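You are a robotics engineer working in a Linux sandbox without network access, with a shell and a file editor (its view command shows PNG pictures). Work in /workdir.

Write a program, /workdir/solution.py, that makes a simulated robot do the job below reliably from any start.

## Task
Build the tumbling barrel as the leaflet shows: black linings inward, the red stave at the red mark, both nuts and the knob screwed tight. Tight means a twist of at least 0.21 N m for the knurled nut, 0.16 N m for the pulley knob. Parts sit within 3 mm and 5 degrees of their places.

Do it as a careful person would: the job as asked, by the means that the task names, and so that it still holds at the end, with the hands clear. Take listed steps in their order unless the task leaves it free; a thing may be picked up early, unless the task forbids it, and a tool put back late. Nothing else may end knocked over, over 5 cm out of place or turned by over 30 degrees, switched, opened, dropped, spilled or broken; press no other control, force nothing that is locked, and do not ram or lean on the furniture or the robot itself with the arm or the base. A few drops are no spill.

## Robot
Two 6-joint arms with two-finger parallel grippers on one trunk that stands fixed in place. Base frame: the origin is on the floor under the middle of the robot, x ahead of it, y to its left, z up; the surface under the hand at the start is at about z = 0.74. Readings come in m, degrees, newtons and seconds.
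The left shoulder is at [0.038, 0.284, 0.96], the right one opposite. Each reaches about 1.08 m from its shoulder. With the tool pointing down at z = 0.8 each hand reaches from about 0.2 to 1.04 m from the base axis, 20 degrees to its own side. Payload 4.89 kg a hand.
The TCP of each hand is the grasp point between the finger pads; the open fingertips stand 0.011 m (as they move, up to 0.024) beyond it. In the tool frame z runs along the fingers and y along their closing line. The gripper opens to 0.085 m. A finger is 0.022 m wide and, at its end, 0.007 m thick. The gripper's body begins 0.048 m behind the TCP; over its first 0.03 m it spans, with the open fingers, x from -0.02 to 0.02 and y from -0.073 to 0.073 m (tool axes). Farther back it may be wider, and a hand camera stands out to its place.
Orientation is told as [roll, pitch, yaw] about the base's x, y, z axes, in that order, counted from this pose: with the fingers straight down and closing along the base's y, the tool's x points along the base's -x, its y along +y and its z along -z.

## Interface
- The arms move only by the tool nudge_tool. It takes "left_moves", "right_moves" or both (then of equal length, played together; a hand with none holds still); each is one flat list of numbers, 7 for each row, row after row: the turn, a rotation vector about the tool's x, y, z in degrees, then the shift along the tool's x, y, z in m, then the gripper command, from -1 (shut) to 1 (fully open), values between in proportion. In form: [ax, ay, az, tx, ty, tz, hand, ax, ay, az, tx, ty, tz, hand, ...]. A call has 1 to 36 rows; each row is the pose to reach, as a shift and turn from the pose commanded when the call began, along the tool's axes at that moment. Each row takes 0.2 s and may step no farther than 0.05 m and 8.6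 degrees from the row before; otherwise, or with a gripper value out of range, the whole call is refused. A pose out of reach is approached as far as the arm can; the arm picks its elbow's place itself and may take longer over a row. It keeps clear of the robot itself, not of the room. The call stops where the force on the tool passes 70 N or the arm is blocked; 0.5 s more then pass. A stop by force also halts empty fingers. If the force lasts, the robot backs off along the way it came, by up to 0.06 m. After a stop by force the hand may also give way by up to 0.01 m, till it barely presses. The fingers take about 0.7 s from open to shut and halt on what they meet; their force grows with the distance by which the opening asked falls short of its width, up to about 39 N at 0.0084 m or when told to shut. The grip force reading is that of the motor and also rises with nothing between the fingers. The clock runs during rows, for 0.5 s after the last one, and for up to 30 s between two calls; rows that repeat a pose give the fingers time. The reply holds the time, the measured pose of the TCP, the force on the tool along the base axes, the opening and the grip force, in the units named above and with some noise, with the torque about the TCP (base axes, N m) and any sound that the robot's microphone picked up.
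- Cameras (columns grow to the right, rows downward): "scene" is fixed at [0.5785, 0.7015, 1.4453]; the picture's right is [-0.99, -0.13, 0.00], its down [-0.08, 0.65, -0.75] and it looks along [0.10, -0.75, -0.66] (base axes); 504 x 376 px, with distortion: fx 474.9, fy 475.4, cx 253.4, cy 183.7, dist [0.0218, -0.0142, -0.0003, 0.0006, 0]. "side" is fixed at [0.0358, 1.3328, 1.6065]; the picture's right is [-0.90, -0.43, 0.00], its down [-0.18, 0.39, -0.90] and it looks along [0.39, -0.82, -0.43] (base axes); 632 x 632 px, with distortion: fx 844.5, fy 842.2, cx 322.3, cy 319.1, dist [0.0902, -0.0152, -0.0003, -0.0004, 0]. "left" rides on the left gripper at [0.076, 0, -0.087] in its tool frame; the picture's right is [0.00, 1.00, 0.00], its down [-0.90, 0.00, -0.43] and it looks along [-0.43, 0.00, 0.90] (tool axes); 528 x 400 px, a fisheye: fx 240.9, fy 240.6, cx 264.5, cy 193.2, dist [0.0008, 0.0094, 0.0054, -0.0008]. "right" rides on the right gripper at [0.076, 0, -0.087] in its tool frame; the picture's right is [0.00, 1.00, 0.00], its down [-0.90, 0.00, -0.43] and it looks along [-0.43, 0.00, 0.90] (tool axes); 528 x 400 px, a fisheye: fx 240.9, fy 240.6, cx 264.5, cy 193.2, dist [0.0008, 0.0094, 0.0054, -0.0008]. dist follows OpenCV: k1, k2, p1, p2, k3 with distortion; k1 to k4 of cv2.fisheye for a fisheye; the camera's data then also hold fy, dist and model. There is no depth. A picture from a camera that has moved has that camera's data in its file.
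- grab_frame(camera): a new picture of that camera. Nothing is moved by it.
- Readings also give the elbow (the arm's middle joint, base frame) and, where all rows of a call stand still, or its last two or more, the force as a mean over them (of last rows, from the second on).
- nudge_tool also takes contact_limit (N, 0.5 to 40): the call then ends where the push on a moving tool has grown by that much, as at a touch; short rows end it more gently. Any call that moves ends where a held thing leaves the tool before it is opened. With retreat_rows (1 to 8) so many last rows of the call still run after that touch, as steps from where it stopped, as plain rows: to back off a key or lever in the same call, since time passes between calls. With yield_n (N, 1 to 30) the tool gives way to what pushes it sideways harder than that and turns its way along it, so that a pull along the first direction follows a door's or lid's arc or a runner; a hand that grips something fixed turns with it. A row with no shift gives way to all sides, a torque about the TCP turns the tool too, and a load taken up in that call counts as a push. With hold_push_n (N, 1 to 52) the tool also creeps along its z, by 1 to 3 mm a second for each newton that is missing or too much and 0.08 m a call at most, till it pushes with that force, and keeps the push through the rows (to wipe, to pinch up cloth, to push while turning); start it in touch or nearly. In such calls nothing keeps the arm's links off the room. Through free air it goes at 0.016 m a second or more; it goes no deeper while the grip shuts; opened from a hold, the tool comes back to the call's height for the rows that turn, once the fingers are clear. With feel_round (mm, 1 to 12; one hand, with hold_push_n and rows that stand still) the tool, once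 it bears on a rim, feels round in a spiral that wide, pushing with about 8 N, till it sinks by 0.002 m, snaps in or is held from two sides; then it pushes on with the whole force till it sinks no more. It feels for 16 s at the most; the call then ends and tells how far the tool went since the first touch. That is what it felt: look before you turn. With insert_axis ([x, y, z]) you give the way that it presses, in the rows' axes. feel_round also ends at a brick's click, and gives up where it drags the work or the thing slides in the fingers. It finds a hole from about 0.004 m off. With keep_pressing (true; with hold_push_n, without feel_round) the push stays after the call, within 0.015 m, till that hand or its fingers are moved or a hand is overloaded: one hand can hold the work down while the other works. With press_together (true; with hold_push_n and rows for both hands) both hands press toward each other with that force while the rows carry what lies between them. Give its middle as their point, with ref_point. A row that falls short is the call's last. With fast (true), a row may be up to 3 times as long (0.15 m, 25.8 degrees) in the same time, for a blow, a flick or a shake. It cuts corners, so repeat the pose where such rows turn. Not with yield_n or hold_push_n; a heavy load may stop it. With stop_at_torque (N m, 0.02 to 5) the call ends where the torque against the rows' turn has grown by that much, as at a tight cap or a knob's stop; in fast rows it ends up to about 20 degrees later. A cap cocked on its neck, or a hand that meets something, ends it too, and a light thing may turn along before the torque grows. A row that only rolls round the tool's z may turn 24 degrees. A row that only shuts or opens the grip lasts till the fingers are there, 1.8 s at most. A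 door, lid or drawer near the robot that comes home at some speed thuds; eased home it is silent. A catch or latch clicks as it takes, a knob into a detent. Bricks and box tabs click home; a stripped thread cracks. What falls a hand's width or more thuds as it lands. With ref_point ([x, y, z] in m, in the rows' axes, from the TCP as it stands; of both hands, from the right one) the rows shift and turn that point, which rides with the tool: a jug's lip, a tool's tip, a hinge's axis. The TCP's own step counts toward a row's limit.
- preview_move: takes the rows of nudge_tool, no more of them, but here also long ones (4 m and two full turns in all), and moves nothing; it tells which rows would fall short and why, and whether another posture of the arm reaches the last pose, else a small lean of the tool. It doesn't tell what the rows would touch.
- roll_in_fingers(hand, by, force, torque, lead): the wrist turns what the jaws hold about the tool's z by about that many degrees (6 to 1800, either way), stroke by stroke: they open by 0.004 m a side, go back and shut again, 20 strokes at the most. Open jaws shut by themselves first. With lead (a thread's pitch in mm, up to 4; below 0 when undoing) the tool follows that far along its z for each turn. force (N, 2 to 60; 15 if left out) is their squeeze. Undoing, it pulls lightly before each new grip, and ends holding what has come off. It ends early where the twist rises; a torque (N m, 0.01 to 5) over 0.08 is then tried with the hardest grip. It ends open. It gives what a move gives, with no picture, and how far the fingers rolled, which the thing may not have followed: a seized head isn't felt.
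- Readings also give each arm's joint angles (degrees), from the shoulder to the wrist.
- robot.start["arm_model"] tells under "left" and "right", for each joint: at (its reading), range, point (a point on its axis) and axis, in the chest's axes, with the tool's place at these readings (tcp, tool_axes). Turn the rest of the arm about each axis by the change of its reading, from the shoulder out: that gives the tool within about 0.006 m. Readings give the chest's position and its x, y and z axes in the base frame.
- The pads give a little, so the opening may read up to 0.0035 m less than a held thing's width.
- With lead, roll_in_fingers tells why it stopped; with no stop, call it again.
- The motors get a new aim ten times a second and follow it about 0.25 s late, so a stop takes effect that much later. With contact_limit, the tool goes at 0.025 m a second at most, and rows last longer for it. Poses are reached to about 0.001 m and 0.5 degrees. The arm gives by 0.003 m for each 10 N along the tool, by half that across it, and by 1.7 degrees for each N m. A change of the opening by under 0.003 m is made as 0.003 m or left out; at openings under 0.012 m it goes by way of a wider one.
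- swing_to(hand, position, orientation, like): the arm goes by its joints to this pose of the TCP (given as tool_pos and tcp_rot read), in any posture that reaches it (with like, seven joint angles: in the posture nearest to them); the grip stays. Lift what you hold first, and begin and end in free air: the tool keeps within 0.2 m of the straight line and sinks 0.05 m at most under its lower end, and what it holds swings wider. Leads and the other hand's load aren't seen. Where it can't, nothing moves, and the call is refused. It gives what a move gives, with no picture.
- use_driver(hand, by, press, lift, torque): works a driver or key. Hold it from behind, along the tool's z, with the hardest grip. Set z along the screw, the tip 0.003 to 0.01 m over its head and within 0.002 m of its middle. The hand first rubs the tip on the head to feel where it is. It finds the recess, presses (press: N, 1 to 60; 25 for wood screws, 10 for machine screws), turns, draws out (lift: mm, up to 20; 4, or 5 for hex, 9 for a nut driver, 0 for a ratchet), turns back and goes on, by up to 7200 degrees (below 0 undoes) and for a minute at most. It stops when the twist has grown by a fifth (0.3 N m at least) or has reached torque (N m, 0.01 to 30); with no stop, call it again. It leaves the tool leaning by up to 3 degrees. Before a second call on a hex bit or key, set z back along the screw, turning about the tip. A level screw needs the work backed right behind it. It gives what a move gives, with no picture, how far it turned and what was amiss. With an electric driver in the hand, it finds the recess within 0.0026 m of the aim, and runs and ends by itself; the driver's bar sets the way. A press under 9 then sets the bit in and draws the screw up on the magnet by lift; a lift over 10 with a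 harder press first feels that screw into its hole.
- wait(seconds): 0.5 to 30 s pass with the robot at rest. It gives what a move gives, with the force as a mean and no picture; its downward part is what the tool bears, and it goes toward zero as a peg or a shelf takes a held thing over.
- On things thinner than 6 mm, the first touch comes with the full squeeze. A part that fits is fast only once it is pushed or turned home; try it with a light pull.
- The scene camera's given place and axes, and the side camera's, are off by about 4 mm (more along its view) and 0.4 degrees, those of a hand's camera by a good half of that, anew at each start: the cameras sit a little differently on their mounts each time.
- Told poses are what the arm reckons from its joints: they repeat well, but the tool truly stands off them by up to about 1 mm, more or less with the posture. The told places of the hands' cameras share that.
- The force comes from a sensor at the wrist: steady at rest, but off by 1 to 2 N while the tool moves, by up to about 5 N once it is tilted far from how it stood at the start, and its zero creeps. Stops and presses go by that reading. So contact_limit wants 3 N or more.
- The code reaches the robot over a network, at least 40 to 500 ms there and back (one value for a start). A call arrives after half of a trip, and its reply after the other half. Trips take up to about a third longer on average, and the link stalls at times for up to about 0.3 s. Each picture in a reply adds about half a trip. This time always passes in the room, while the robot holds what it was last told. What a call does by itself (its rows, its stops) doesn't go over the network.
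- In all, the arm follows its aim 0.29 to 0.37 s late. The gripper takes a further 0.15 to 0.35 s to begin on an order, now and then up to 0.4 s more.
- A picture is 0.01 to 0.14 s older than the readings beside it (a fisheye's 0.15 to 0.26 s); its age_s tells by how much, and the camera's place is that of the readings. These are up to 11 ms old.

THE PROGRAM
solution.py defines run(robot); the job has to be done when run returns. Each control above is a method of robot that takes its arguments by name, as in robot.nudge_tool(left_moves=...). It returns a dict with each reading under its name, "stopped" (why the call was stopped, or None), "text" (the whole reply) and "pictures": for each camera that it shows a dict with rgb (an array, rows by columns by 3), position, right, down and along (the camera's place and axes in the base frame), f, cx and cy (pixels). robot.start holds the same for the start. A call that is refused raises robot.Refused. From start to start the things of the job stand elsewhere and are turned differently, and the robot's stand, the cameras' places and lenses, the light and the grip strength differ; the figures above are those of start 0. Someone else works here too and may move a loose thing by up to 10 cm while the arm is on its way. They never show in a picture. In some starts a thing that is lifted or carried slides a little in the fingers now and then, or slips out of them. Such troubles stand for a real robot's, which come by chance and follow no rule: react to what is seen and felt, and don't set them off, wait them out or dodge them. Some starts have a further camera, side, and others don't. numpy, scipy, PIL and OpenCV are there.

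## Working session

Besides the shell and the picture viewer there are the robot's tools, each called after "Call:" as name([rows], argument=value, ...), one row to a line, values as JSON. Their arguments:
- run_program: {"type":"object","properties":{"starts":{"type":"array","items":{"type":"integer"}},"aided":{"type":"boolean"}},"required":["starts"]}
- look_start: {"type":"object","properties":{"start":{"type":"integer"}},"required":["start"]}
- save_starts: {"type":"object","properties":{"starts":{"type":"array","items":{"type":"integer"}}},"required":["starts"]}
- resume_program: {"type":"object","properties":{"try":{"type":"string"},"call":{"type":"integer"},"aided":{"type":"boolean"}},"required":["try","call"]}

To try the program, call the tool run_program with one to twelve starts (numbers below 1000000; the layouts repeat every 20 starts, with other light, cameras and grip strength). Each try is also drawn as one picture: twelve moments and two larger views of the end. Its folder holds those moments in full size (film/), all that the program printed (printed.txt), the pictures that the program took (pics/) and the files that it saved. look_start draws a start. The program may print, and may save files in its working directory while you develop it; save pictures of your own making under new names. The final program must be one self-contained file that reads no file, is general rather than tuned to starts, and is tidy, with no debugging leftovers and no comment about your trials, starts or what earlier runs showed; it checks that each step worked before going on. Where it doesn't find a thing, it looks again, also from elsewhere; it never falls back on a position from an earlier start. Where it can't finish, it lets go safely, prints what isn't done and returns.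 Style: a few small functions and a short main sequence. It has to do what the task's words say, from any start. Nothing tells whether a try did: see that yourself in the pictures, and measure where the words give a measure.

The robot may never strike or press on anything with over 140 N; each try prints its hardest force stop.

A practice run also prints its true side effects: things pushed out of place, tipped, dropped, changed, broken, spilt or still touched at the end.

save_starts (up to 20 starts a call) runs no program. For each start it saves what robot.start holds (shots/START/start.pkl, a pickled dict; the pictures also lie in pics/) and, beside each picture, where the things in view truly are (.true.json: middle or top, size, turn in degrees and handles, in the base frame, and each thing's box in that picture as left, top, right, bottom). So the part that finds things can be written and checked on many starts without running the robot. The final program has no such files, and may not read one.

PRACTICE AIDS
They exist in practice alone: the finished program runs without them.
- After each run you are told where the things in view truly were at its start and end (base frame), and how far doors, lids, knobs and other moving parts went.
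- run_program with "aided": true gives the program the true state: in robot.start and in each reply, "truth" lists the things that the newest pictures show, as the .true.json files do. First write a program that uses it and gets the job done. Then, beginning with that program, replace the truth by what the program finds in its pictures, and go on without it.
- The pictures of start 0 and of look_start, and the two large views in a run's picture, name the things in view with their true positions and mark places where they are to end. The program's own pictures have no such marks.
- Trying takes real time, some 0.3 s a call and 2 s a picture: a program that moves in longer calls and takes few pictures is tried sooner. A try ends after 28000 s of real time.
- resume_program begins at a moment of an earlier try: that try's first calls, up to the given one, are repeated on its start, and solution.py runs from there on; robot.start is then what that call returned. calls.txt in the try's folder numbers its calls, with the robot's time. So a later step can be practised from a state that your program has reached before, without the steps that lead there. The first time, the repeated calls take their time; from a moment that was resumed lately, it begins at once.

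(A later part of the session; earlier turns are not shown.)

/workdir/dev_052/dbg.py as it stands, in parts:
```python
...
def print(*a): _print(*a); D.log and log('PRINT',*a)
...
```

Call:
run_program(starts=[38,39,40,41,42,43,44,45,46,47,48,49])

```text
start 38: the program ran to its end; ended at 1782 s after 918 calls; force stops 0; side effects: none; picture: runs/052_start38/film.png
truly, at the start (base frame, m): barrel foot middle [0.583, -0.002, 0.824], turned -83.0 degrees; barrel stave middle [0.586, 0.256, 0.806], turned 102.0 degrees; barrel stave middle [0.635, 0.267, 0.806], turned 102.0 degrees; barrel stave middle [0.683, 0.278, 0.806], turned 102.0 degrees; barrel stave middle [0.732, 0.288, 0.806], turned 102.0 degrees; red hatch stave middle [0.603, 0.178, 0.806], turned 102.0 degrees; barrel stave middle [0.652, 0.189, 0.806], turned 102.0 degrees; barrel stave middle [0.7, 0.199, 0.806], turned 102.0 degrees; barrel stave middle [0.749, 0.21, 0.806], turned 102.0 degrees; lifter bar middle [0.606, 0.327, 0.8], turned -78.0 degrees; lifter bar middle [0.684, 0.344, 0.8], turned -78.0 degrees; barrel top plate middle [0.678, -0.3, 0.776], turned 175.0 degrees; nylon spacer middle [0.441, 0.187, 0.744], turned 58.0 degrees; nylon spacer middle [0.43, 0.003, 0.744], turned 77.0 degrees; belt pulley middle [0.469, -0.385, 0.748], turned 61.0 degrees; knurled nut middle [0.512, -0.233, 0.746], turned -8.0 degrees
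truly, at the end (base frame, m): barrel foot middle [0.583, -0.001, 0.824], turned -83.0 degrees; barrel stave middle [0.644, -0.017, 0.812], turned -105.0 degrees; barrel stave middle [0.599, 0.059, 0.812], turned -16.0 degrees; barrel stave middle [0.551, 0.053, 0.812], turned 29.0 degrees; barrel stave middle [0.523, 0.015, 0.812], turned 74.0 degrees; red hatch stave middle [0.529, -0.033, 0.812], turned 120.0 degrees; barrel stave middle [0.568, -0.062, 0.812], turned 165.0 degrees; barrel stave middle [0.615, -0.056, 0.812], turned -150.0 degrees; barrel stave middle [0.638, 0.03, 0.812], turned -60.0 degrees; lifter bar middle [0.579, 0.028, 0.806], turned -83.0 degrees; lifter bar middle [0.587, -0.031, 0.806], turned -83.0 degrees; barrel top plate middle [0.583, -0.001, 0.9], turned 96.0 degrees; nylon spacer middle [0.593, -0.086, 0.886], turned 21.0 degrees; nylon spacer middle [0.573, 0.083, 0.886], turned 160.0 degrees; belt pulley middle [0.583, -0.001, 0.914], turned 98.0 degrees; knurled nut middle [0.594, -0.086, 0.897], turned 84.0 degrees
Trouble with a stave: something is in the way of the stave.
Trouble with the spacer: the fingers missed the spacer.
Trouble with the spacer: the spacer has slipped out of the fingers.
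The barrel is built.
calls 918 t 1782.1 views 122

start 39: the program ran to its end; ended at 1984 s after 962 calls; force stops 0; side effects: none; picture: runs/052_start39/film.png
truly, at the start (base frame, m): barrel foot middle [0.822, -0.025, 0.824], turned 84.0 degrees; barrel stave middle [0.727, 0.272, 0.806], turned 93.0 degrees; barrel stave middle [0.777, 0.274, 0.806], turned 93.0 degrees; barrel stave middle [0.827, 0.276, 0.806], turned 93.0 degrees; barrel stave middle [0.877, 0.278, 0.806], turned 93.0 degrees; red hatch stave middle [0.731, 0.192, 0.806], turned 93.0 degrees; barrel stave middle [0.781, 0.194, 0.806], turned 93.0 degrees; barrel stave middle [0.831, 0.196, 0.806], turned 93.0 degrees; barrel stave middle [0.881, 0.199, 0.806], turned 93.0 degrees; lifter bar middle [0.759, 0.338, 0.8], turned -87.0 degrees; lifter bar middle [0.839, 0.342, 0.8], turned -87.0 degrees; barrel top plate middle [0.841, -0.263, 0.776], turned 1.0 degrees; nylon spacer middle [0.663, -0.049, 0.744], turned -111.0 degrees; nylon spacer middle [0.652, 0.044, 0.744], turned 122.0 degrees; belt pulley middle [0.792, -0.427, 0.748], turned -116.0 degrees; knurled nut middle [0.692, -0.244, 0.746], turned 44.0 degrees
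truly, at the end (base frame, m): barrel foot middle [0.723, 0.001, 0.824], turned 84.0 degrees; barrel stave middle [0.663, -0.018, 0.812], turned 107.0 degrees; barrel stave middle [0.694, -0.055, 0.812], turned 152.0 degrees; barrel stave middle [0.741, -0.06, 0.812], turned -163.0 degrees; barrel stave middle [0.779, -0.028, 0.812], turned -118.0 degrees; red hatch stave middle [0.783, 0.019, 0.812], turned -73.0 degrees; barrel stave middle [0.752, 0.057, 0.812], turned -28.0 degrees; barrel stave middle [0.704, 0.061, 0.812], turned 17.0 degrees; barrel stave middle [0.667, 0.03, 0.812], turned 62.0 degrees; lifter bar middle [0.72, -0.029, 0.806], turned 84.0 degrees; lifter bar middle [0.726, 0.03, 0.806], turned -6.0 degrees; barrel top plate middle [0.724, 0.001, 0.9], turned 84.0 degrees; nylon spacer middle [0.715, -0.084, 0.886], turned -134.0 degrees; nylon spacer middle [0.732, 0.085, 0.886], turned 177.0 degrees; belt pulley middle [0.724, 0.001, 0.914], turned -94.0 degrees; knurled nut middle [0.715, -0.084, 0.897], turned 72.0 degrees
Trouble with a lifter bar: the lifter bar has slipped out of the fingers.
Trouble with the top plate: the top plate is no longer where it was.
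Trouble with the spacer: the spacer has slipped out of the fingers.
Trouble with the nut: the nut has slipped out of the fingers.
The barrel is built.
calls 962 t 1983.9 views 138

start 40: the program ran to its end; ended at 1895 s after 919 calls; force stops 0; side effects: none; picture: runs/052_start40/film.png
truly, at the start (base frame, m): barrel foot middle [0.779, -0.047, 0.824], turned -89.0 degrees; barrel stave middle [0.669, 0.235, 0.806], turned 103.0 degrees; barrel stave middle [0.717, 0.246, 0.806], turned 103.0 degrees; barrel stave middle [0.766, 0.258, 0.806], turned 103.0 degrees; barrel stave middle [0.815, 0.269, 0.806], turned 103.0 degrees; red hatch stave middle [0.686, 0.157, 0.806], turned 103.0 degrees; barrel stave middle [0.735, 0.168, 0.806], turned 103.0 degrees; barrel stave middle [0.784, 0.18, 0.806], turned 103.0 degrees; barrel stave middle [0.833, 0.191, 0.806], turned 103.0 degrees; lifter bar middle [0.688, 0.307, 0.8], turned -77.0 degrees; lifter bar middle [0.766, 0.324, 0.8], turned -77.0 degrees; barrel top plate middle [0.841, -0.343, 0.776], turned -87.0 degrees; nylon spacer middle [0.591, 0.014, 0.744], turned 117.0 degrees; nylon spacer middle [0.688, -0.197, 0.744], turned 82.0 degrees; belt pulley middle [0.597, -0.475, 0.748], turned -9.0 degrees; knurled nut middle [0.695, -0.352, 0.746], turned -25.0 degrees
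truly, at the end (base frame, m): barrel foot middle [0.716, -0.012, 0.824], turned -89.0 degrees; barrel stave middle [0.774, 0.013, 0.812], turned -67.0 degrees; barrel stave middle [0.738, 0.047, 0.812], turned -22.0 degrees; barrel stave middle [0.691, 0.046, 0.812], turned 23.0 degrees; barrel stave middle [0.657, 0.012, 0.812], turned 68.0 degrees; red hatch stave middle [0.657, -0.036, 0.812], turned 113.0 degrees; barrel stave middle [0.692, -0.07, 0.812], turned 158.0 degrees; barrel stave middle [0.741, -0.07, 0.812], turned -157.0 degrees; barrel stave middle [0.774, -0.035, 0.812], turned -112.0 degrees; lifter bar middle [0.716, 0.018, 0.806], turned -89.0 degrees; lifter bar middle [0.716, -0.042, 0.806], turned -89.0 degrees; barrel top plate middle [0.715, -0.011, 0.9], turned -90.0 degrees; nylon spacer middle [0.716, -0.097, 0.886], turned 119.0 degrees; nylon spacer middle [0.714, 0.073, 0.886], turned 68.0 degrees; belt pulley middle [0.715, -0.012, 0.914], turned 1.0 degrees; knurled nut middle [0.717, -0.097, 0.897], turned 78.0 degrees
Trouble with the top plate: the top plate does not go home.
Trouble with the nut: the nut has slipped out of the fingers.
The barrel is built.
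calls 919 t 1894.6 views 118

start 41: the program ran to its end; ended at 1670 s after 795 calls; force stops 0; side effects: none; picture: runs/052_start41/film.png
truly, at the start (base frame, m): barrel foot middle [0.775, -0.012, 0.824], turned 13.0 degrees; barrel stave middle [0.699, 0.302, 0.806], turned 75.0 degrees; barrel stave middle [0.747, 0.289, 0.806], turned 75.0 degrees; barrel stave middle [0.796, 0.276, 0.806], turned 75.0 degrees; barrel stave middle [0.844, 0.262, 0.806], turned 75.0 degrees; red hatch stave middle [0.678, 0.225, 0.806], turned 75.0 degrees; barrel stave middle [0.726, 0.212, 0.806], turned 75.0 degrees; barrel stave middle [0.774, 0.198, 0.806], turned 75.0 degrees; barrel stave middle [0.823, 0.185, 0.806], turned 75.0 degrees; lifter bar middle [0.75, 0.355, 0.8], turned -105.0 degrees; lifter bar middle [0.827, 0.334, 0.8], turned -105.0 degrees; barrel top plate middle [0.84, -0.261, 0.776], turned -93.0 degrees; nylon spacer middle [0.582, -0.089, 0.744], turned 71.0 degrees; nylon spacer middle [0.593, 0.078, 0.744], turned 22.0 degrees; belt pulley middle [0.625, -0.447, 0.748], turned 70.0 degrees; knurled nut middle [0.623, -0.264, 0.746], turned -84.0 degrees
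truly, at the end (base frame, m): barrel foot middle [0.723, -0.001, 0.824], turned 14.0 degrees; barrel stave middle [0.714, -0.064, 0.812], turned 171.0 degrees; barrel stave middle [0.673, -0.039, 0.812], turned 127.0 degrees; barrel stave middle [0.685, 0.049, 0.812], turned 36.0 degrees; barrel stave middle [0.661, 0.007, 0.812], turned 81.0 degrees; red hatch stave middle [0.761, -0.051, 0.812], turned -144.0 degrees; barrel stave middle [0.732, 0.061, 0.812], turned -9.0 degrees; barrel stave middle [0.785, -0.01, 0.812], turned -99.0 degrees; barrel stave middle [0.773, 0.037, 0.812], turned -54.0 degrees; lifter bar middle [0.694, -0.009, 0.806], turned -166.0 degrees; lifter bar middle [0.752, 0.006, 0.806], turned -166.0 degrees; barrel top plate middle [0.723, -0.002, 0.9], turned 14.0 degrees; nylon spacer middle [0.64, -0.023, 0.886], turned 94.0 degrees; nylon spacer middle [0.805, 0.018, 0.886], turned -29.0 degrees; belt pulley middle [0.723, -0.002, 0.914], turned 100.0 degrees; knurled nut middle [0.64, -0.022, 0.897], turned 25.0 degrees
Trouble with the spacer: the spacer is no longer where it was.
The barrel is built.
calls 795 t 1670.1 views 107

start 42: the program ran to its end; ended at 1717 s after 894 calls; force stops 0; side effects: none; picture: runs/052_start42/film.png
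truly, at the start (base frame, m): barrel foot middle [0.585, -0.132, 0.824], turned -86.0 degrees; barrel stave middle [0.491, 0.197, 0.806], turned 73.0 degrees; barrel stave middle [0.539, 0.183, 0.806], turned 73.0 degrees; barrel stave middle [0.587, 0.168, 0.806], turned 73.0 degrees; barrel stave middle [0.634, 0.153, 0.806], turned 73.0 degrees; red hatch stave middle [0.467, 0.121, 0.806], turned 73.0 degrees; barrel stave middle [0.515, 0.106, 0.806], turned 73.0 degrees; barrel stave middle [0.563, 0.091, 0.806], turned 73.0 degrees; barrel stave middle [0.611, 0.077, 0.806], turned 73.0 degrees; lifter bar middle [0.544, 0.249, 0.8], turned -107.0 degrees; lifter bar middle [0.62, 0.225, 0.8], turned -107.0 degrees; barrel top plate middle [0.605, -0.362, 0.776], turned -87.0 degrees; nylon spacer middle [0.44, -0.192, 0.744], turned 139.0 degrees; nylon spacer middle [0.437, -0.081, 0.744], turned 179.0 degrees; belt pulley middle [0.853, -0.394, 0.748], turned 163.0 degrees; knurled nut middle [0.461, -0.302, 0.746], turned 81.0 degrees
truly, at the end (base frame, m): barrel foot middle [0.586, -0.131, 0.824], turned -86.0 degrees; barrel stave middle [0.526, -0.111, 0.812], turned 72.0 degrees; barrel stave middle [0.557, -0.075, 0.812], turned 27.0 degrees; barrel stave middle [0.605, -0.071, 0.812], turned -18.0 degrees; barrel stave middle [0.642, -0.102, 0.812], turned -64.0 degrees; red hatch stave middle [0.529, -0.159, 0.812], turned 116.0 degrees; barrel stave middle [0.646, -0.151, 0.812], turned -108.0 degrees; barrel stave middle [0.615, -0.187, 0.812], turned -153.0 degrees; barrel stave middle [0.567, -0.191, 0.812], turned 162.0 degrees; lifter bar middle [0.584, -0.102, 0.806], turned 94.0 degrees; lifter bar middle [0.588, -0.161, 0.806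], turned 94.0 degrees; barrel top plate middle [0.586, -0.131, 0.9], turned -87.0 degrees; nylon spacer middle [0.579, -0.046, 0.886], turned 170.0 degrees; nylon spacer middle [0.591, -0.216, 0.886], turned 157.0 degrees; belt pulley middle [0.586, -0.131, 0.914], turned 180.0 degrees; knurled nut middle [0.592, -0.216, 0.897], turned 156.0 degrees
Trouble with the spacer: the spacer cannot be taken from above.
The barrel is built.
calls 894 t 1716.7 views 101

start 43: the program ran to its end; ended at 1936 s after 846 calls; force stops 0; side effects: none; picture: runs/052_start43/film.png
truly, at the start (base frame, m): barrel foot middle [0.736, -0.005, 0.824], turned -82.0 degrees; barrel stave middle [0.701, 0.29, 0.806], turned 83.0 degrees; barrel stave middle [0.751, 0.284, 0.806], turned 83.0 degrees; barrel stave middle [0.801, 0.278, 0.806], turned 83.0 degrees; barrel stave middle [0.85, 0.271, 0.806], turned 83.0 degrees; red hatch stave middle [0.692, 0.211, 0.806], turned 83.0 degrees; barrel stave middle [0.741, 0.204, 0.806], turned 83.0 degrees; barrel stave middle [0.791, 0.198, 0.806], turned 83.0 degrees; barrel stave middle [0.84, 0.192, 0.806], turned 83.0 degrees; lifter bar middle [0.744, 0.35, 0.8], turned -97.0 degrees; lifter bar middle [0.824, 0.34, 0.8], turned -97.0 degrees; barrel top plate middle [0.759, -0.259, 0.776], turned -164.0 degrees; nylon spacer middle [0.549, -0.161, 0.744], turned -51.0 degrees; nylon spacer middle [0.569, 0.108, 0.744], turned 99.0 degrees; belt pulley middle [0.642, -0.476, 0.748], turned -113.0 degrees; knurled nut middle [0.535, -0.229, 0.746], turned 163.0 degrees
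truly, at the end (base frame, m): barrel foot middle [0.724, -0.002, 0.824], turned -82.0 degrees; barrel stave middle [0.691, 0.052, 0.812], turned 31.0 degrees; barrel stave middle [0.779, 0.029, 0.812], turned -59.0 degrees; barrel stave middle [0.74, 0.059, 0.812], turned -14.0 degrees; barrel stave middle [0.663, 0.013, 0.812], turned 76.0 degrees; red hatch stave middle [0.67, -0.034, 0.812], turned 121.0 degrees; barrel stave middle [0.71, -0.063, 0.812], turned 166.0 degrees; barrel stave middle [0.757, -0.056, 0.812], turned -149.0 degrees; barrel stave middle [0.785, -0.017, 0.812], turned -104.0 degrees; lifter bar middle [0.72, 0.028, 0.806], turned 98.0 degrees; lifter bar middle [0.729, -0.032, 0.806], turned -171.0 degrees; barrel top plate middle [0.724, -0.002, 0.9], turned -83.0 degrees; nylon spacer middle [0.712, 0.082, 0.886], turned -41.0 degrees; nylon spacer middle [0.735, -0.086, 0.886], turned 76.0 degrees; belt pulley middle [0.724, -0.002, 0.914], turned 3.0 degrees; knurled nut middle [0.736, -0.086, 0.897], turned -116.0 degrees
Trouble with a lifter bar: the lifter bar has slipped out of the fingers.
Trouble with the nut: the fingers missed the nut.
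Trouble with the knob: the knob has slipped out of the fingers.
The barrel is built.
calls 846 t 1935.9 views 120

start 44: the program ran to its end; ended at 1892 s after 855 calls; force stops 0; side effects: none; picture: runs/052_start44/film.png
truly, at the start (base frame, m): barrel foot middle [0.845, -0.003, 0.824], turned -104.0 degrees; barrel stave middle [0.688, 0.3, 0.806], turned 75.0 degrees; barrel stave middle [0.737, 0.287, 0.806], turned 75.0 degrees; barrel stave middle [0.785, 0.274, 0.806], turned 75.0 degrees; barrel stave middle [0.833, 0.262, 0.806], turned 75.0 degrees; red hatch stave middle [0.668, 0.223, 0.806], turned 75.0 degrees; barrel stave middle [0.716, 0.21, 0.806], turned 75.0 degrees; barrel stave middle [0.765, 0.197, 0.806], turned 75.0 degrees; barrel stave middle [0.813, 0.184, 0.806], turned 75.0 degrees; lifter bar middle [0.739, 0.354, 0.8], turned -105.0 degrees; lifter bar middle [0.816, 0.333, 0.8], turned -105.0 degrees; barrel top plate middle [0.868, -0.259, 0.776], turned 7.0 degrees; nylon spacer middle [0.706, -0.389, 0.744], turned 106.0 degrees; nylon spacer middle [0.674, -0.061, 0.744], turned 175.0 degrees; belt pulley middle [0.803, -0.472, 0.748], turned -50.0 degrees; knurled nut middle [0.683, -0.183, 0.746], turned 96.0 degrees
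truly, at the end (base frame, m): barrel foot middle [0.723, -0.002, 0.824], turned -103.0 degrees; barrel stave middle [0.672, 0.035, 0.812], turned 54.0 degrees; barrel stave middle [0.712, 0.06, 0.812], turned 8.0 degrees; barrel stave middle [0.784, 0.009, 0.812], turned -81.0 degrees; barrel stave middle [0.759, 0.049, 0.812], turned -36.0 degrees; red hatch stave middle [0.661, -0.011, 0.812], turned 99.0 degrees; barrel stave middle [0.774, -0.039, 0.812], turned -126.0 degrees; barrel stave middle [0.685, -0.053, 0.812], turned 144.0 degrees; barrel stave middle [0.733, -0.064, 0.812], turned -171.0 degrees; lifter bar middle [0.729, 0.027, 0.806], turned 77.0 degrees; lifter bar middle [0.716, -0.031, 0.806], turned 77.0 degrees; barrel top plate middle [0.723, -0.002, 0.9], turned 76.0 degrees; nylon spacer middle [0.742, 0.081, 0.886], turned 142.0 degrees; nylon spacer middle [0.702, -0.084, 0.886], turned 23.0 degrees; belt pulley middle [0.723, -0.002, 0.914], turned 74.0 degrees; knurled nut middle [0.703, -0.085, 0.897], turned 107.0 degrees
Trouble with the top plate: the top plate has slipped out of the fingers.
Trouble with the nut: the nut has slipped out of the fingers.
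The barrel is built.
calls 855 t 1891.9 views 111

start 45: the program ran to its end; ended at 1379 s after 734 calls; force stops 0; side effects: none; picture: runs/052_start45/film.png
truly, at the start (base frame, m): barrel foot middle [0.607, 0.003, 0.824], turned -93.0 degrees; barrel stave middle [0.563, 0.249, 0.806], turned 113.0 degrees; barrel stave middle [0.609, 0.269, 0.806], turned 113.0 degrees; barrel stave middle [0.655, 0.289, 0.806], turned 113.0 degrees; barrel stave middle [0.701, 0.308, 0.806], turned 113.0 degrees; red hatch stave middle [0.595, 0.176, 0.806], turned 113.0 degrees; barrel stave middle [0.641, 0.195, 0.806], turned 113.0 degrees; barrel stave middle [0.687, 0.215, 0.806], turned 113.0 degrees; barrel stave middle [0.733, 0.235, 0.806], turned 113.0 degrees; lifter bar middle [0.57, 0.323, 0.8], turned -67.0 degrees; lifter bar middle [0.643, 0.354, 0.8], turned -67.0 degrees; barrel top plate middle [0.669, -0.254, 0.776], turned -110.0 degrees; nylon spacer middle [0.768, 0.085, 0.744], turned -141.0 degrees; nylon spacer middle [0.407, 0.027, 0.744], turned -179.0 degrees; belt pulley middle [0.559, -0.456, 0.748], turned 29.0 degrees; knurled nut middle [0.462, -0.158, 0.746], turned -72.0 degrees
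truly, at the end (base frame, m): barrel foot middle [0.608, 0.003, 0.824], turned -93.0 degrees; barrel stave middle [0.664, -0.025, 0.812], turned -116.0 degrees; barrel stave middle [0.635, 0.059, 0.812], turned -26.0 degrees; barrel stave middle [0.587, 0.063, 0.812], turned 19.0 degrees; barrel stave middle [0.551, 0.03, 0.812], turned 64.0 degrees; red hatch stave middle [0.548, -0.017, 0.812], turned 109.0 degrees; barrel stave middle [0.58, -0.054, 0.812], turned 155.0 degrees; barrel stave middle [0.629, -0.057, 0.812], turned -161.0 degrees; barrel stave middle [0.667, 0.024, 0.812], turned -71.0 degrees; lifter bar middle [0.609, 0.033, 0.806], turned -93.0 degrees; lifter bar middle [0.606, -0.027, 0.806], turned -93.0 degrees; barrel top plate middle [0.608, 0.003, 0.9], turned -94.0 degrees; nylon spacer middle [0.602, -0.082, 0.886], turned -99.0 degrees; nylon spacer middle [0.612, 0.087, 0.886], turned 162.0 degrees; belt pulley middle [0.608, 0.003, 0.914], turned 87.0 degrees; knurled nut middle [0.603, -0.082, 0.897], turned 6.0 degrees
The barrel is built.
calls 734 t 1379.0 views 88

start 46: the program ran to its end; ended at 1436 s after 732 calls; force stops 0; side effects: none; picture: runs/052_start46/film.png
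truly, at the start (base frame, m): barrel foot middle [0.709, -0.002, 0.824], turned 80.0 degrees; barrel stave middle [0.628, 0.302, 0.806], turned 75.0 degrees; barrel stave middle [0.677, 0.289, 0.806], turned 75.0 degrees; barrel stave middle [0.725, 0.276, 0.806], turned 75.0 degrees; barrel stave middle [0.774, 0.264, 0.806], turned 75.0 degrees; red hatch stave middle [0.608, 0.224, 0.806], turned 75.0 degrees; barrel stave middle [0.657, 0.212, 0.806], turned 75.0 degrees; barrel stave middle [0.705, 0.199, 0.806], turned 75.0 degrees; barrel stave middle [0.753, 0.186, 0.806], turned 75.0 degrees; lifter bar middle [0.679, 0.356, 0.8], turned -105.0 degrees; lifter bar middle [0.756, 0.335, 0.8], turned -105.0 degrees; barrel top plate middle [0.727, -0.248, 0.776], turned -87.0 degrees; nylon spacer middle [0.526, 0.182, 0.744], turned -13.0 degrees; nylon spacer middle [0.543, -0.07, 0.744], turned 156.0 degrees; belt pulley middle [0.796, -0.495, 0.748], turned -101.0 degrees; knurled nut middle [0.577, -0.347, 0.746], turned -91.0 degrees
truly, at the end (base frame, m): barrel foot middle [0.709, -0.002, 0.824], turned 80.0 degrees; barrel stave middle [0.762, -0.036, 0.812], turned -123.0 degrees; barrel stave middle [0.723, -0.064, 0.812], turned -168.0 degrees; barrel stave middle [0.676, -0.056, 0.812], turned 148.0 degrees; barrel stave middle [0.648, -0.017, 0.812], turned 102.0 degrees; red hatch stave middle [0.771, 0.011, 0.812], turned -78.0 degrees; barrel stave middle [0.657, 0.032, 0.812], turned 57.0 degrees; barrel stave middle [0.696, 0.059, 0.812], turned 12.0 degrees; barrel stave middle [0.742, 0.051, 0.812], turned -33.0 degrees; lifter bar middle [0.704, -0.032, 0.806], turned 80.0 degrees; lifter bar middle [0.715, 0.027, 0.806], turned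 80.0 degrees; barrel top plate middle [0.71, -0.002, 0.9], turned -101.0 degrees; nylon spacer middle [0.725, 0.081, 0.886], turned -33.0 degrees; nylon spacer middle [0.695, -0.087, 0.886], turned 114.0 degrees; belt pulley middle [0.71, -0.002, 0.914], turned -11.0 degrees; knurled nut middle [0.694, -0.086, 0.897], turned -22.0 degrees
The barrel is built.
calls 732 t 1436.4 views 85

start 47: the program ran to its end; ended at 1544 s after 773 calls; force stops 0; side effects: none; picture: runs/052_start47/film.png
truly, at the start (base frame, m): barrel foot middle [0.86, -0.002, 0.824], turned -100.0 degrees; barrel stave middle [0.709, 0.33, 0.806], turned 59.0 degrees; barrel stave middle [0.752, 0.305, 0.806], turned 59.0 degrees; barrel stave middle [0.795, 0.279, 0.806], turned 59.0 degrees; barrel stave middle [0.838, 0.253, 0.806], turned 59.0 degrees; red hatch stave middle [0.668, 0.262, 0.806], turned 59.0 degrees; barrel stave middle [0.711, 0.236, 0.806], turned 59.0 degrees; barrel stave middle [0.754, 0.21, 0.806], turned 59.0 degrees; barrel stave middle [0.796, 0.184, 0.806], turned 59.0 degrees; lifter bar middle [0.773, 0.368, 0.8], turned -121.0 degrees; lifter bar middle [0.841, 0.327, 0.8], turned -121.0 degrees; barrel top plate middle [0.85, -0.255, 0.776], turned -90.0 degrees; nylon spacer middle [0.634, -0.217, 0.744], turned 30.0 degrees; nylon spacer middle [0.691, -0.176, 0.744], turned 157.0 degrees; belt pulley middle [0.907, -0.531, 0.748], turned -167.0 degrees; knurled nut middle [0.678, -0.093, 0.746], turned -6.0 degrees
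truly, at the end (base frame, m): barrel foot middle [0.722, -0.001, 0.824], turned -99.0 degrees; barrel stave middle [0.668, 0.032, 0.812], turned 58.0 degrees; barrel stave middle [0.708, 0.06, 0.812], turned 14.0 degrees; barrel stave middle [0.755, 0.053, 0.812], turned -32.0 degrees; barrel stave middle [0.783, 0.015, 0.812], turned -77.0 degrees; red hatch stave middle [0.661, -0.015, 0.812], turned 103.0 degrees; barrel stave middle [0.776, -0.033, 0.812], turned -121.0 degrees; barrel stave middle [0.736, -0.062, 0.812], turned -166.0 degrees; barrel stave middle [0.689, -0.055, 0.812], turned 148.0 degrees; lifter bar middle [0.727, 0.029, 0.806], turned 81.0 degrees; lifter bar middle [0.717, -0.03, 0.806], turned 81.0 degrees; barrel top plate middle [0.722, 0.0, 0.9], turned -100.0 degrees; nylon spacer middle [0.735, 0.083, 0.886], turned 39.0 degrees; nylon spacer middle [0.708, -0.085, 0.886], turned 122.0 degrees; belt pulley middle [0.722, -0.001, 0.914], turned -99.0 degrees; knurled nut middle [0.709, -0.085, 0.897], turned 64.0 degrees
Trouble with the knob: the knob has slipped out of the fingers.
The barrel is built.
calls 773 t 1543.8 views 100

start 48: the program ran to its end; ended at 1388 s after 732 calls; force stops 0; side effects: none; picture: runs/052_start48/film.png
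truly, at the start (base frame, m): barrel foot middle [0.779, -0.106, 0.824], turned -86.0 degrees; barrel stave middle [0.743, 0.187, 0.806], turned 71.0 degrees; barrel stave middle [0.79, 0.17, 0.806], turned 71.0 degrees; barrel stave middle [0.838, 0.154, 0.806], turned 71.0 degrees; barrel stave middle [0.885, 0.138, 0.806], turned 71.0 degrees; red hatch stave middle [0.717, 0.111, 0.806], turned 71.0 degrees; barrel stave middle [0.764, 0.095, 0.806], turned 71.0 degrees; barrel stave middle [0.812, 0.078, 0.806], turned 71.0 degrees; barrel stave middle [0.859, 0.062, 0.806], turned 71.0 degrees; lifter bar middle [0.797, 0.237, 0.8], turned -109.0 degrees; lifter bar middle [0.873, 0.211, 0.8], turned -109.0 degrees; barrel top plate middle [0.822, -0.334, 0.776], turned -92.0 degrees; nylon spacer middle [0.613, 0.073, 0.744], turned -21.0 degrees; nylon spacer middle [0.556, -0.188, 0.744], turned 106.0 degrees; belt pulley middle [0.679, -0.528, 0.748], turned -140.0 degrees; knurled nut middle [0.607, -0.366, 0.746], turned 126.0 degrees
truly, at the end (base frame, m): barrel foot middle [0.675, -0.067, 0.824], turned -86.0 degrees; barrel stave middle [0.732, -0.039, 0.812], turned -63.0 degrees; barrel stave middle [0.694, -0.007, 0.812], turned -19.0 degrees; barrel stave middle [0.646, -0.01, 0.812], turned 26.0 degrees; barrel stave middle [0.615, -0.047, 0.812], turned 72.0 degrees; red hatch stave middle [0.619, -0.095, 0.812], turned 117.0 degrees; barrel stave middle [0.656, -0.127, 0.812], turned 162.0 degrees; barrel stave middle [0.704, -0.122, 0.812], turned -154.0 degrees; barrel stave middle [0.735, -0.086, 0.812], turned -109.0 degrees; lifter bar middle [0.673, -0.037, 0.806], turned 94.0 degrees; lifter bar middle [0.677, -0.096, 0.806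], turned 94.0 degrees; barrel top plate middle [0.675, -0.067, 0.9], turned -87.0 degrees; nylon spacer middle [0.68, -0.151, 0.886], turned 1.0 degrees; nylon spacer middle [0.668, 0.019, 0.886], turned 126.0 degrees; belt pulley middle [0.675, -0.067, 0.914], turned -87.0 degrees; knurled nut middle [0.669, 0.018, 0.897], turned -136.0 degrees
The barrel is built.
calls 732 t 1387.6 views 91

start 49: the program ran to its end; ended at 1405 s after 696 calls; force stops 0; side effects: none; picture: runs/052_start49/film.png
truly, at the start (base frame, m): barrel foot middle [0.715, -0.054, 0.824], turned -79.0 degrees; barrel stave middle [0.566, 0.2, 0.806], turned 101.0 degrees; barrel stave middle [0.615, 0.21, 0.806], turned 101.0 degrees; barrel stave middle [0.664, 0.219, 0.806], turned 101.0 degrees; barrel stave middle [0.713, 0.229, 0.806], turned 101.0 degrees; red hatch stave middle [0.581, 0.121, 0.806], turned 101.0 degrees; barrel stave middle [0.63, 0.131, 0.806], turned 101.0 degrees; barrel stave middle [0.679, 0.141, 0.806], turned 101.0 degrees; barrel stave middle [0.728, 0.15, 0.806], turned 101.0 degrees; lifter bar middle [0.588, 0.27, 0.8], turned -79.0 degrees; lifter bar middle [0.666, 0.286, 0.8], turned -79.0 degrees; barrel top plate middle [0.728, -0.308, 0.776], turned -171.0 degrees; nylon spacer middle [0.554, -0.309, 0.744], turned -122.0 degrees; nylon spacer middle [0.493, -0.443, 0.744], turned -144.0 degrees; belt pulley middle [0.836, -0.536, 0.748], turned 161.0 degrees; knurled nut middle [0.55, -0.367, 0.746], turned -73.0 degrees
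truly, at the end (base frame, m): barrel foot middle [0.696, -0.041, 0.824], turned -80.0 degrees; barrel stave middle [0.635, -0.027, 0.812], turned 78.0 degrees; barrel stave middle [0.71, 0.02, 0.812], turned -13.0 degrees; barrel stave middle [0.749, -0.007, 0.812], turned -57.0 degrees; barrel stave middle [0.662, 0.012, 0.812], turned 32.0 degrees; red hatch stave middle [0.644, -0.075, 0.812], turned 123.0 degrees; barrel stave middle [0.731, -0.094, 0.812], turned -147.0 degrees; barrel stave middle [0.684, -0.103, 0.812], turned 168.0 degrees; barrel stave middle [0.758, -0.054, 0.812], turned -102.0 degrees; lifter bar middle [0.691, -0.011, 0.806], turned -80.0 degrees; lifter bar middle [0.702, -0.071, 0.806], turned -80.0 degrees; barrel top plate middle [0.696, -0.041, 0.9], turned -81.0 degrees; nylon spacer middle [0.711, -0.125, 0.886], turned -170.0 degrees; nylon spacer middle [0.681, 0.043, 0.886], turned -104.0 degrees; belt pulley middle [0.697, -0.04, 0.914], turned -170.0 degrees; knurled nut middle [0.711, -0.125, 0.897], turned 22.0 degrees
The barrel is built.
calls 696 t 1405.2 views 86
```

```bash
cd /workdir; ls runs/052_start38/film; python3 -c "
import cv2; print(cv2.imread('runs/052_start38/film.png').shape)"; cat lg.sh; ./lg.sh 052_start42 15 16 | grep -v -E "look|search" | cut -c1-150 | head -70
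```

```text
00_0s.png
01_60s.png
02_96s.png
03_176s.png
04_282s.png
05_401s.png
06_624s.png
07_822s.png
08_1015s.png
09_1250s.png
10_1466s.png
11_1782s.png
(1000, 1280, 3)
#!/bin/bash
# lg.sh run first_step last_step
awk -v a=$2 -v b=$3 '/STEP/{s=$4} s>=a&&s<=b' /workdir/runs/$1/log.txt | grep -v "changed by as much" | sed 's/  */ /g;s/-0\.0\b/0/g;s/\b0\.0\b/0/g' | cut -c1-${4:-140}
348 664 STEP 15 the spacer
348 664 plan_grasp -> [438.8 -195.2 767.0|2.6 -14.8 10.0]
353 671 find_flat spacer 0.40 [441.3 -191.9 740.0|0 0 0]
355 674 feel close_on [0.1 0.7 0.5|0.1 0 -0.3] F [ 1.6 1.2 -0.1] w 0.044
356 676 grip 0.0216 F [1.7 1.1 0. ] 41.2
357 677 free_spot -> [ 0.4501 -0.2121 0.74 ]
360 684 feel set_aside [0.2 0.4 6.2|0.2 0 0] F [1.6 1.6 0.4] w 0.0216
362 687 set_aside -> None
362 687 plan_grasp -> [448.9 -212.4 767.0|2.6 -14.8 10.0]
367 694 find_flat spacer 0.40 [450.4 -211.5 740.0|0 0 0]
369 698 feel close_on [1.1 -0.1 -0.3|0.1 0 -0.3] F [0.9 1.1 0.5] w 0.0435
370 700 grip 0.0216 F [1. 1.3 0.4] 41.4
371 701 free_spot -> [ 0.4592 -0.2217 0.74 ]
376 710 feel set_aside [0.2 0.2 6.3|0 -0.2 -0.1] F [1.7 1.6 0.7] w 0.0216
378 713 set_aside -> None
378 713 plan_grasp -> [458.0 -221.9 767.0|2.6 -14.8 9.9]
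381 718 find_flat spacer 0.40 [459.5 -221.4 740.0|0 0 -0.1]
383 722 feel close_on [-0.4 0.2 -0.2|-0.1 0.1 -0.3] F [1.6 1.7 0.6] w 0.0435
384 723 grip 0.0216 F [1.6 1.5 0.7] 41.1
385 725 free_spot -> [ 0.4583 -0.2216 0.74 ]
388 732 feel set_aside [0.3 0.2 6.0|0 0 -0.1] F [1.9 1.1 0.8] w 0.0216
390 734 set_aside -> None
390 734 plan_grasp -> [457.1 -221.8 767.0|2.6 -14.8 9.9]
393 740 find_flat spacer 0.40 [458.9 -221.4 740.0|0 0 -0.1]
395 743 feel close_on [0.1 -0.3 0.3|0 0.2 0.2] F [1.6 1.5 0. ] w 0.0435
396 745 grip 0.0216 F [1.5 1.2 0.3] 40.9
397 747 free_spot -> [ 0.4577 -0.2217 0.74 ]
400 754 feel set_aside [0.2 -0.2 5.9|0 0 -0.1] F [2.5 1.2 0.8] w 0.0216
402 756 set_aside -> None
402 756 plan_grasp -> [456.5 -221.9 767.0|2.6 -14.8 9.9]
405 761 find_flat spacer 0.40 [457.7 -221.8 740.0|0 0 -0.1]
407 765 feel close_on [-0.5 -0.1 0|0 0.2 0.1] F [1.9 1.6 0. ] w 0.0435
408 767 grip 0.0216 F [ 2.2 1.3 -0.1] 41.5
409 768 free_spot -> [ 0.4565 -0.222 0.74 ]
412 775 feel set_aside [-0.5 -0.4 6.1|0 0 -0.1] F [2.1 1.5 1.1] w 0.0216
414 778 set_aside -> None
414 778 plan_grasp -> [455.2 -222.3 767.0|2.6 -14.8 9.9]
417 783 find_flat spacer 0.40 [456.1 -222.4 740.0|0 0 -0.1]
419 786 feel close_on [0.6 -0.1 -0.1|0.1 0.2 0.1] F [1.3 0.9 0.8] w 0.0435
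420 789 grip 0.0216 F [1.4 0.9 0.9] 40.5
421 790 free_spot -> [ 0.4549 -0.2226 0.74 ]
426 799 feel set_aside [0.1 -0.3 5.9|0.1 0 -0.1] F [1.9 1.6 0.8] w 0.0216
428 802 set_aside -> None
428 802 PRINT Trouble with the spacer: the spacer cannot be taken from above.
443 827 fit measure_barrel m0.75 d [0.1 -0.3 0|0 0 -0.1] 
463 854 loose nut[ 463. -303.] nut[ 440. -390.] spacer[438. -80.] pulley[ 853. -393.] knob[ 718. -528.] spacer[ 455. -223.]
463 854 recover -> None
474 872 fit measure_barrel m0.74 d [0 0.1 0|0 0 0.1] 
474 872 find_flat spacer -0.21 [578.4 -147.1 878.1|-17.4 7.4 274.1]
474 872 find_flat spacer -0.21 [578.4 -147.1 878.1|-17.4 7.4 274.1]
474 872 plan_grasp -> [453.8 -222.7 767.0|2.6 -14.8 10.0]
479 884 find_flat spacer 0.40 [455.3 -223.1 740.0|0 0 0]
481 887 feel close_on [0.3 -0.2 0.2|-0.1 0.3 -0.1] F [1.3 1.2 0.9] w 0.044
482 888 grip 0.0216 F [1.6 1.1 0.3] 40.8
483 890 free_spot -> [ 0.4541 -0.2233 0.74 ]
486 896 feel set_aside [-0.3 -0.3 6.3|0 0 0] F [2.1 1. 0.9] w 0.0216
488 899 set_aside -> None
488 899 plan_grasp -> [452.9 -223.5 767.0|2.6 -14.8 10.0]
491 904 find_flat spacer 0.40 [454.0 -223.6 740.0|0 0 0]
493 908 feel close_on [0.3 0.4 -0.7|-0.1 0.4 -0.1] F [2.1 0.7 0.4] w 0.0432
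494 909 grip 0.0211 F [1.4 0.6 0.5] 40.8
495 911 free_spot -> [ 0.4528 -0.2238 0.74 ]
498 917 feel set_aside [0.5 0.2 6.2|0 0 0] F [2.1 0.8 1.4] w 0.0211
500 920 set_aside -> None
500 920 plan_grasp -> [452.8 -223.8 764.9|0 0 -10.0]
503 925 find_flat spacer 0.40 [452.2 -224.0 740.0|0 0 0]
505 929 feel close_on [0.1 -0.6 0|-0.3 0.2 -0.2] F [1. 1. 1.4] w 0.0432
506 930 grip 0.0221 F [0.7 1.2 1.8] 40.9
512 941 fit has_slid m1.00 d [0.5 0 0|0 0 0] 
512 941 fit barrel_has_moved m0.78 d [-0.2 -0.1 0|0 0 0.1] 
```

View /workdir/runs/052_start42/film.png

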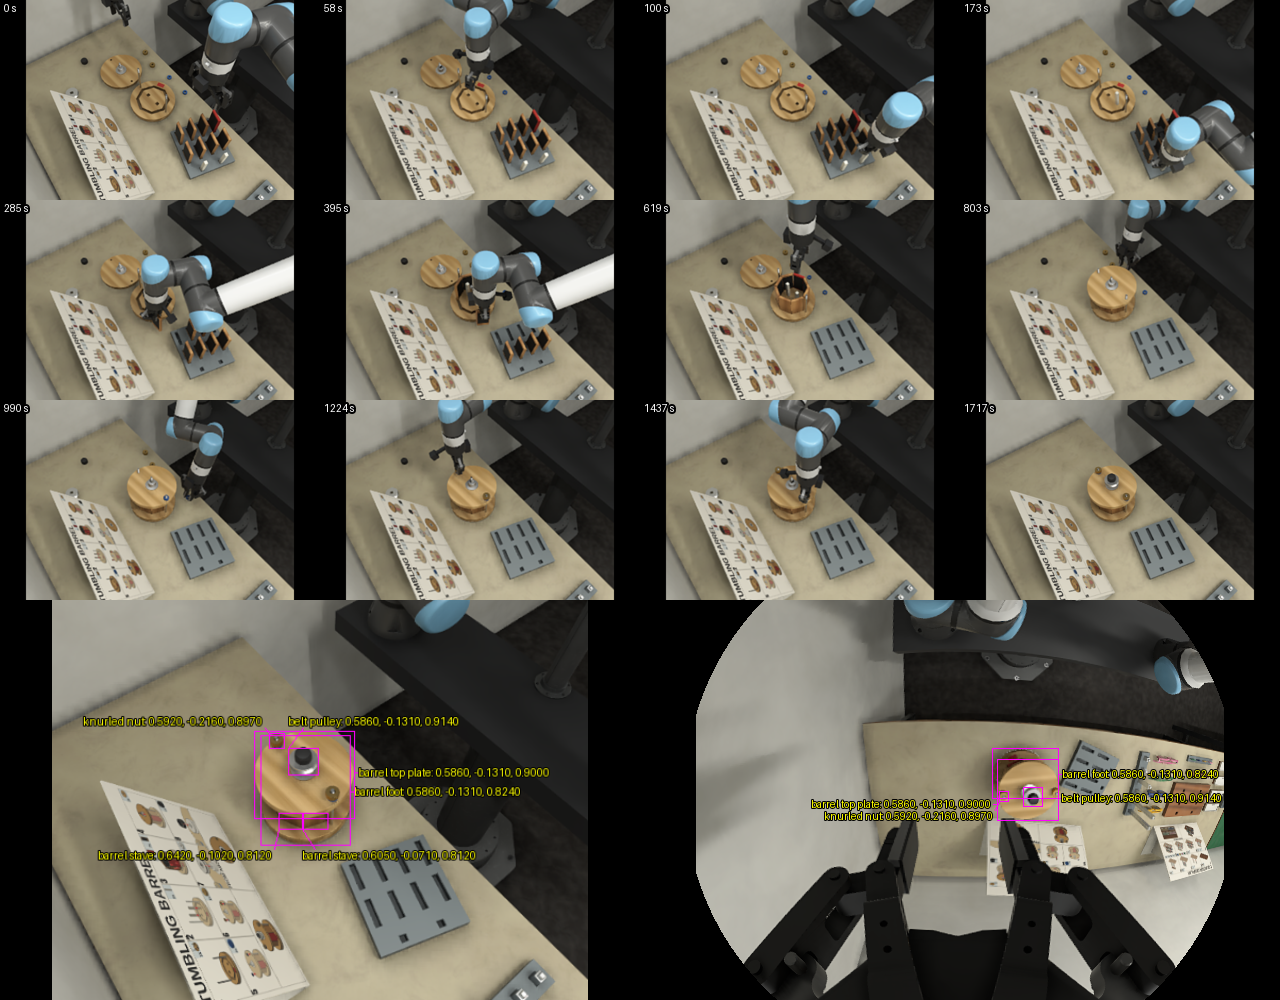

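```bash
cd /workdir; ./lg.sh 052_start40 14 14 | cut -c1-150 | head -60; echo; grep -n "in the way of the stave" -B14 -A25 runs/052_start38/log.txt | sed 's/  */ /g' | cut -c1-150
```

```text
356 706 STEP 14 the top plate
361 714 look 65 measure_barrel [691.4 19.0 1050.3|-0.4 0.1 -53.1] 
364 720 look 66 measure_barrel [681.1 -33.6 1050.2|-0.2 -0.2 32.0] 
369 728 look 67 measure_barrel [733.2 -48.4 1050.1|-0.1 -0.2 116.9] 
369 728 fit measure_barrel m0.81 d [-0.3 -0.4 0|0 0 -0.4] 
369 728 plan_grasp -> [834.3 -339.8 787.6|0 0 2.7]
374 738 look 68 pick_up [834.2 -340.0 847.8|-0.2 -0.2 2.8] 
374 738 search sight m0.94 d [6.2 -2.9 0|0 0 0] at [840.5 -342.7 740.0|0 0 92.7]
376 742 feel close_on [0.6 -0.6 -0.1|-0.2 -0.2 0.1] F [0.3 0.1 0.1] w 0.0524
377 744 grip 0.0296 F [ 0.7 0.4 -0.1] 25.7
383 756 look 69 line_up [715.0 -13.3 999.6|-0.1 -0.5 0.7] 
383 756 fit has_slid m0.71 d [0.4 0 0|0 0 0] 
386 765 feel press_home [-0.1 0.1 9.6|0 -0.3 0.1] F [ 0. -0.2 -3. ] w 0.0296
387 767 feel press_home [-0.1 -0.3 9.6|0 0 0] F [-0.1 0. -2. ] w 0.0296
388 768 feel press_home [0.1 0 9.6|0 0 0] F [ 0. -0.2 -2.3] w 0.0296
389 776 STOP stopped in row 3 (right hand): it sank and bears again, or is held from two sides; the commanded pose is now t
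390 777 feel press_home [0.1 0.4 9.3|0.1 0 0] F [ 0. -0.2 -2.4] w 0.0296
391 783 STOP stopped in row 3 (right hand): it sank and bears again, or is held from two sides; the commanded pose is now t
392 785 feel press_home [0.1 -0.2 8.9|0 0 -0.1] F [-0.1 -0.1 -2.7] w 0.0296
392 785 PRINT Trouble with the top plate: the top plate does not go home.
394 788 free_spot -> [ 0.8455 -0.2223 0.74 ]
399 801 feel set_aside [0.4 0 10.9|-0.1 0 0.1] F [-0.5 -1. -1.5] w 0.0296
401 804 set_aside -> None
407 813 look 70 measure_barrel [691.9 19.3 1049.8|-0.1 0.2 -53.3] 
410 819 look 71 measure_barrel [681.5 -34.1 1049.5|0.1 0.1 31.7] 
413 825 look 72 measure_barrel [733.0 -48.9 1049.6|-0.1 0 116.6] 
413 825 fit measure_barrel m0.85 d [0.5 1.3 0|0 0 0.2] 
416 831 look 73 overview [550.0 -329.7 1060.2|-0.3 -0.1 -0.1] 
419 836 look 74 overview [839.3 -330.5 1059.5|0.1 0 -0.1] 
422 841 look 75 overview [800.1 -49.8 1059.5|0.1 0 -0.1] 
427 848 look 76 overview [549.6 0.7 1059.6|0.1 0 -0.1] 
427 848 search find_large m0.97 d [-1.8 0 2.2|0 0 90.9] at [845.7 -222.5 742.2|0 0 90.9]
427 848 loose top plate[ 846. -222.] nut[ 695. -353.] nut[ 593. -400.] spacer[590. 85.] spacer[ 690. -198.] pulley[ 598. -475.] knob[ 870. -
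427 848 recover -> None
432 856 look 77 measure_barrel [691.0 19.8 1050.0|0.1 0 -53.1] 
435 862 look 78 measure_barrel [681.2 -32.6 1050.1|-0.1 0 31.7] 
440 870 look 79 measure_barrel [733.5 -47.4 1049.2|0 0.1 116.8] 
440 870 fit measure_barrel m0.81 d [0.1 0.1 0|0 0 0] 
440 870 plan_grasp -> [845.7 -222.5 787.6|0 0 0.9]
445 880 look 80 pick_up [845.6 -223.1 846.9|0 0.1 0.6] 
445 880 search sight m0.93 d [0.4 0.2 0|0 0 -0.1] at [846.1 -222.3 740.0|0 0 90.7]
447 884 feel close_on [0.1 -0.6 -0.2|0 0.1 -0.3] F [ 0. -0.1 0.2] w 0.052
448 886 grip 0.0296 F [0.3 0.2 0.1] 25.8
454 897 look 81 line_up [715.2 -11.8 1000.4|-0.1 0 0.6] 
454 897 fit has_slid m0.79 d [0.3 0 0|0 0 0] 
457 907 feel press_home [-0.6 0.3 4.1|-0.1 0 -0.1] F [ 0.1 -0.4 -2.8] w 0.0296

109-176 338 fit barrel_has_moved m0.69 d [-0.4 0.3 0.0|0.0 0.0 -0.1] 
110-177 342 feel set_post [0.2 -0.6 0.7|0.1 0.2 -0.0] F [0.5 0.6 0.2] w 0.01
111-179 347 feel press_home [0.2 -0.8 4.1|0.1 0.2 -0.0] F [-0.2 0.6 1.1] w 0.01
112-181 350 STEP 8 a stave
113-181 350 top_grasp -> [585.8 255.3 855.0|0.0 0.0 -77.6]
114-186 358 look 36 draw_post [585.2 255.9 928.1|-0.3 -0.1 -77.4] 
115-186 358 fit draw_post m0.51 d [-0.2 0.7 0.0|0.0 0.0 -0.2] 
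116-188 362 feel close_on [-0.5 0.6 0.1|-0.3 0.0 0.2] F [0.2 0.2 1.1] w 0.026
117-189 364 grip 0.01 F [0.3 0.3 1. ] 35.6
118-191 366 feel carry_post [-0.9 0.3 0.2|0.0 -0.0 0.2] F [-0.4 0.8 -0.1] w 0.01
119-195 369 look 37 carry_post [585.9 256.3 887.5|-0.3 -0.1 -77.4] 
120-196 380 feel carry_post [0.2 0.3 0.6|-0.0 0.1 -0.2] F [ 0.3 1. -0.3] w 0.01
121-200 383 look 38 carry_post [687.9 77.8 886.9|0.1 -0.3 20.3] 
122-201 387 feel carry_post [-0.2 47.5 1.0|-0.3 0.2 -25.8] F [ 0.1 -0.4 1.3] w 0.01
123:201 387 PRINT Trouble with a stave: something is in the way of the stave.
124-203 390 free_spot -> [0.8379 0.3844 0.74 ]
125-203 390 free_spot -> [0.7579 0.0644 0.74 ]
126-206 400 feel set_aside [-0.0 0.4 15.3|0.0 -0.0 0.1] F [-0.1 0. 0.9] w 0.01
127-208 402 set_aside -> None
128-214 412 look 39 measure_barrel [605.0 30.2 1050.1|0.3 -0.2 -124.0] 
129-217 418 look 40 measure_barrel [552.0 22.4 1049.9|0.2 -0.2 -39.1] 
130-220 423 look 41 measure_barrel [555.2 -31.3 1049.9|0.3 0.0 46.0] 
131-220 423 fit measure_barrel m0.81 d [-0.0 0.2 0.0|0.0 0.0 0.0] 
132-225 429 look 42 measure_rack [718.2 233.0 1020.0|0.1 -0.2 0.0] 
133-225 429 fit measure_rack m0.67 d [-0.1 0.2 0.0|0.0 0.0 -0.1] 
134-225 429 recover -> None
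135-230 439 look 43 views_round [838.0 107.1 980.0|-0.2 -0.0 -152.1] 
136-235 446 look 44 views_round [716.7 143.8 979.9|-0.3 0.1 -62.2] 
137-238 450 look 45 views_round [815.6 46.7 980.1|-0.2 0.1 -17.3] 
138-241 454 look 46 views_round [678.7 22.3 979.7|-0.2 -0.2 27.7] 
139-246 462 look 47 views_round [800.3 -15.4 979.8|-0.2 -0.1 117.8] 
140-246 462 fit find_post m0.78 d [-0.3 3.0 -0.6|1.2 -1.2 0.7] 
141-246 462 fit find_post m0.28 d [-5.4 -1.0 -0.3|-2.8 0.7 18.4] 
142-246 462 fit find_post m0.58 d [-2.1 1.9 1.5|25.8 28.9 24.2] 
143-246 462 fit find_post m0.30 d [-3.5 0.2 -7.4|-2.8 -3.1 -21.0] 
144-246 462 fit laid_flat m0.32 d [2.9 -14.4 0.0|0.0 0.0 -11.9] 
145-246 462 fit laid_flat m0.31 d [3.2 -14.5 0.0|0.0 0.0 -11.5] 
146-246 462 find_post -> [758.9 64.8 740.0|0.0 0.0 75.1]
147-246 462 top_grasp -> [758.9 64.8 849.0|0.0 0.0 -14.9]
148-249 476 feel close_on [1.1 -0.5 -0.6|-0.4 -0.1 0.1] F [0.9 0.5 1.4] w 0.0256
```

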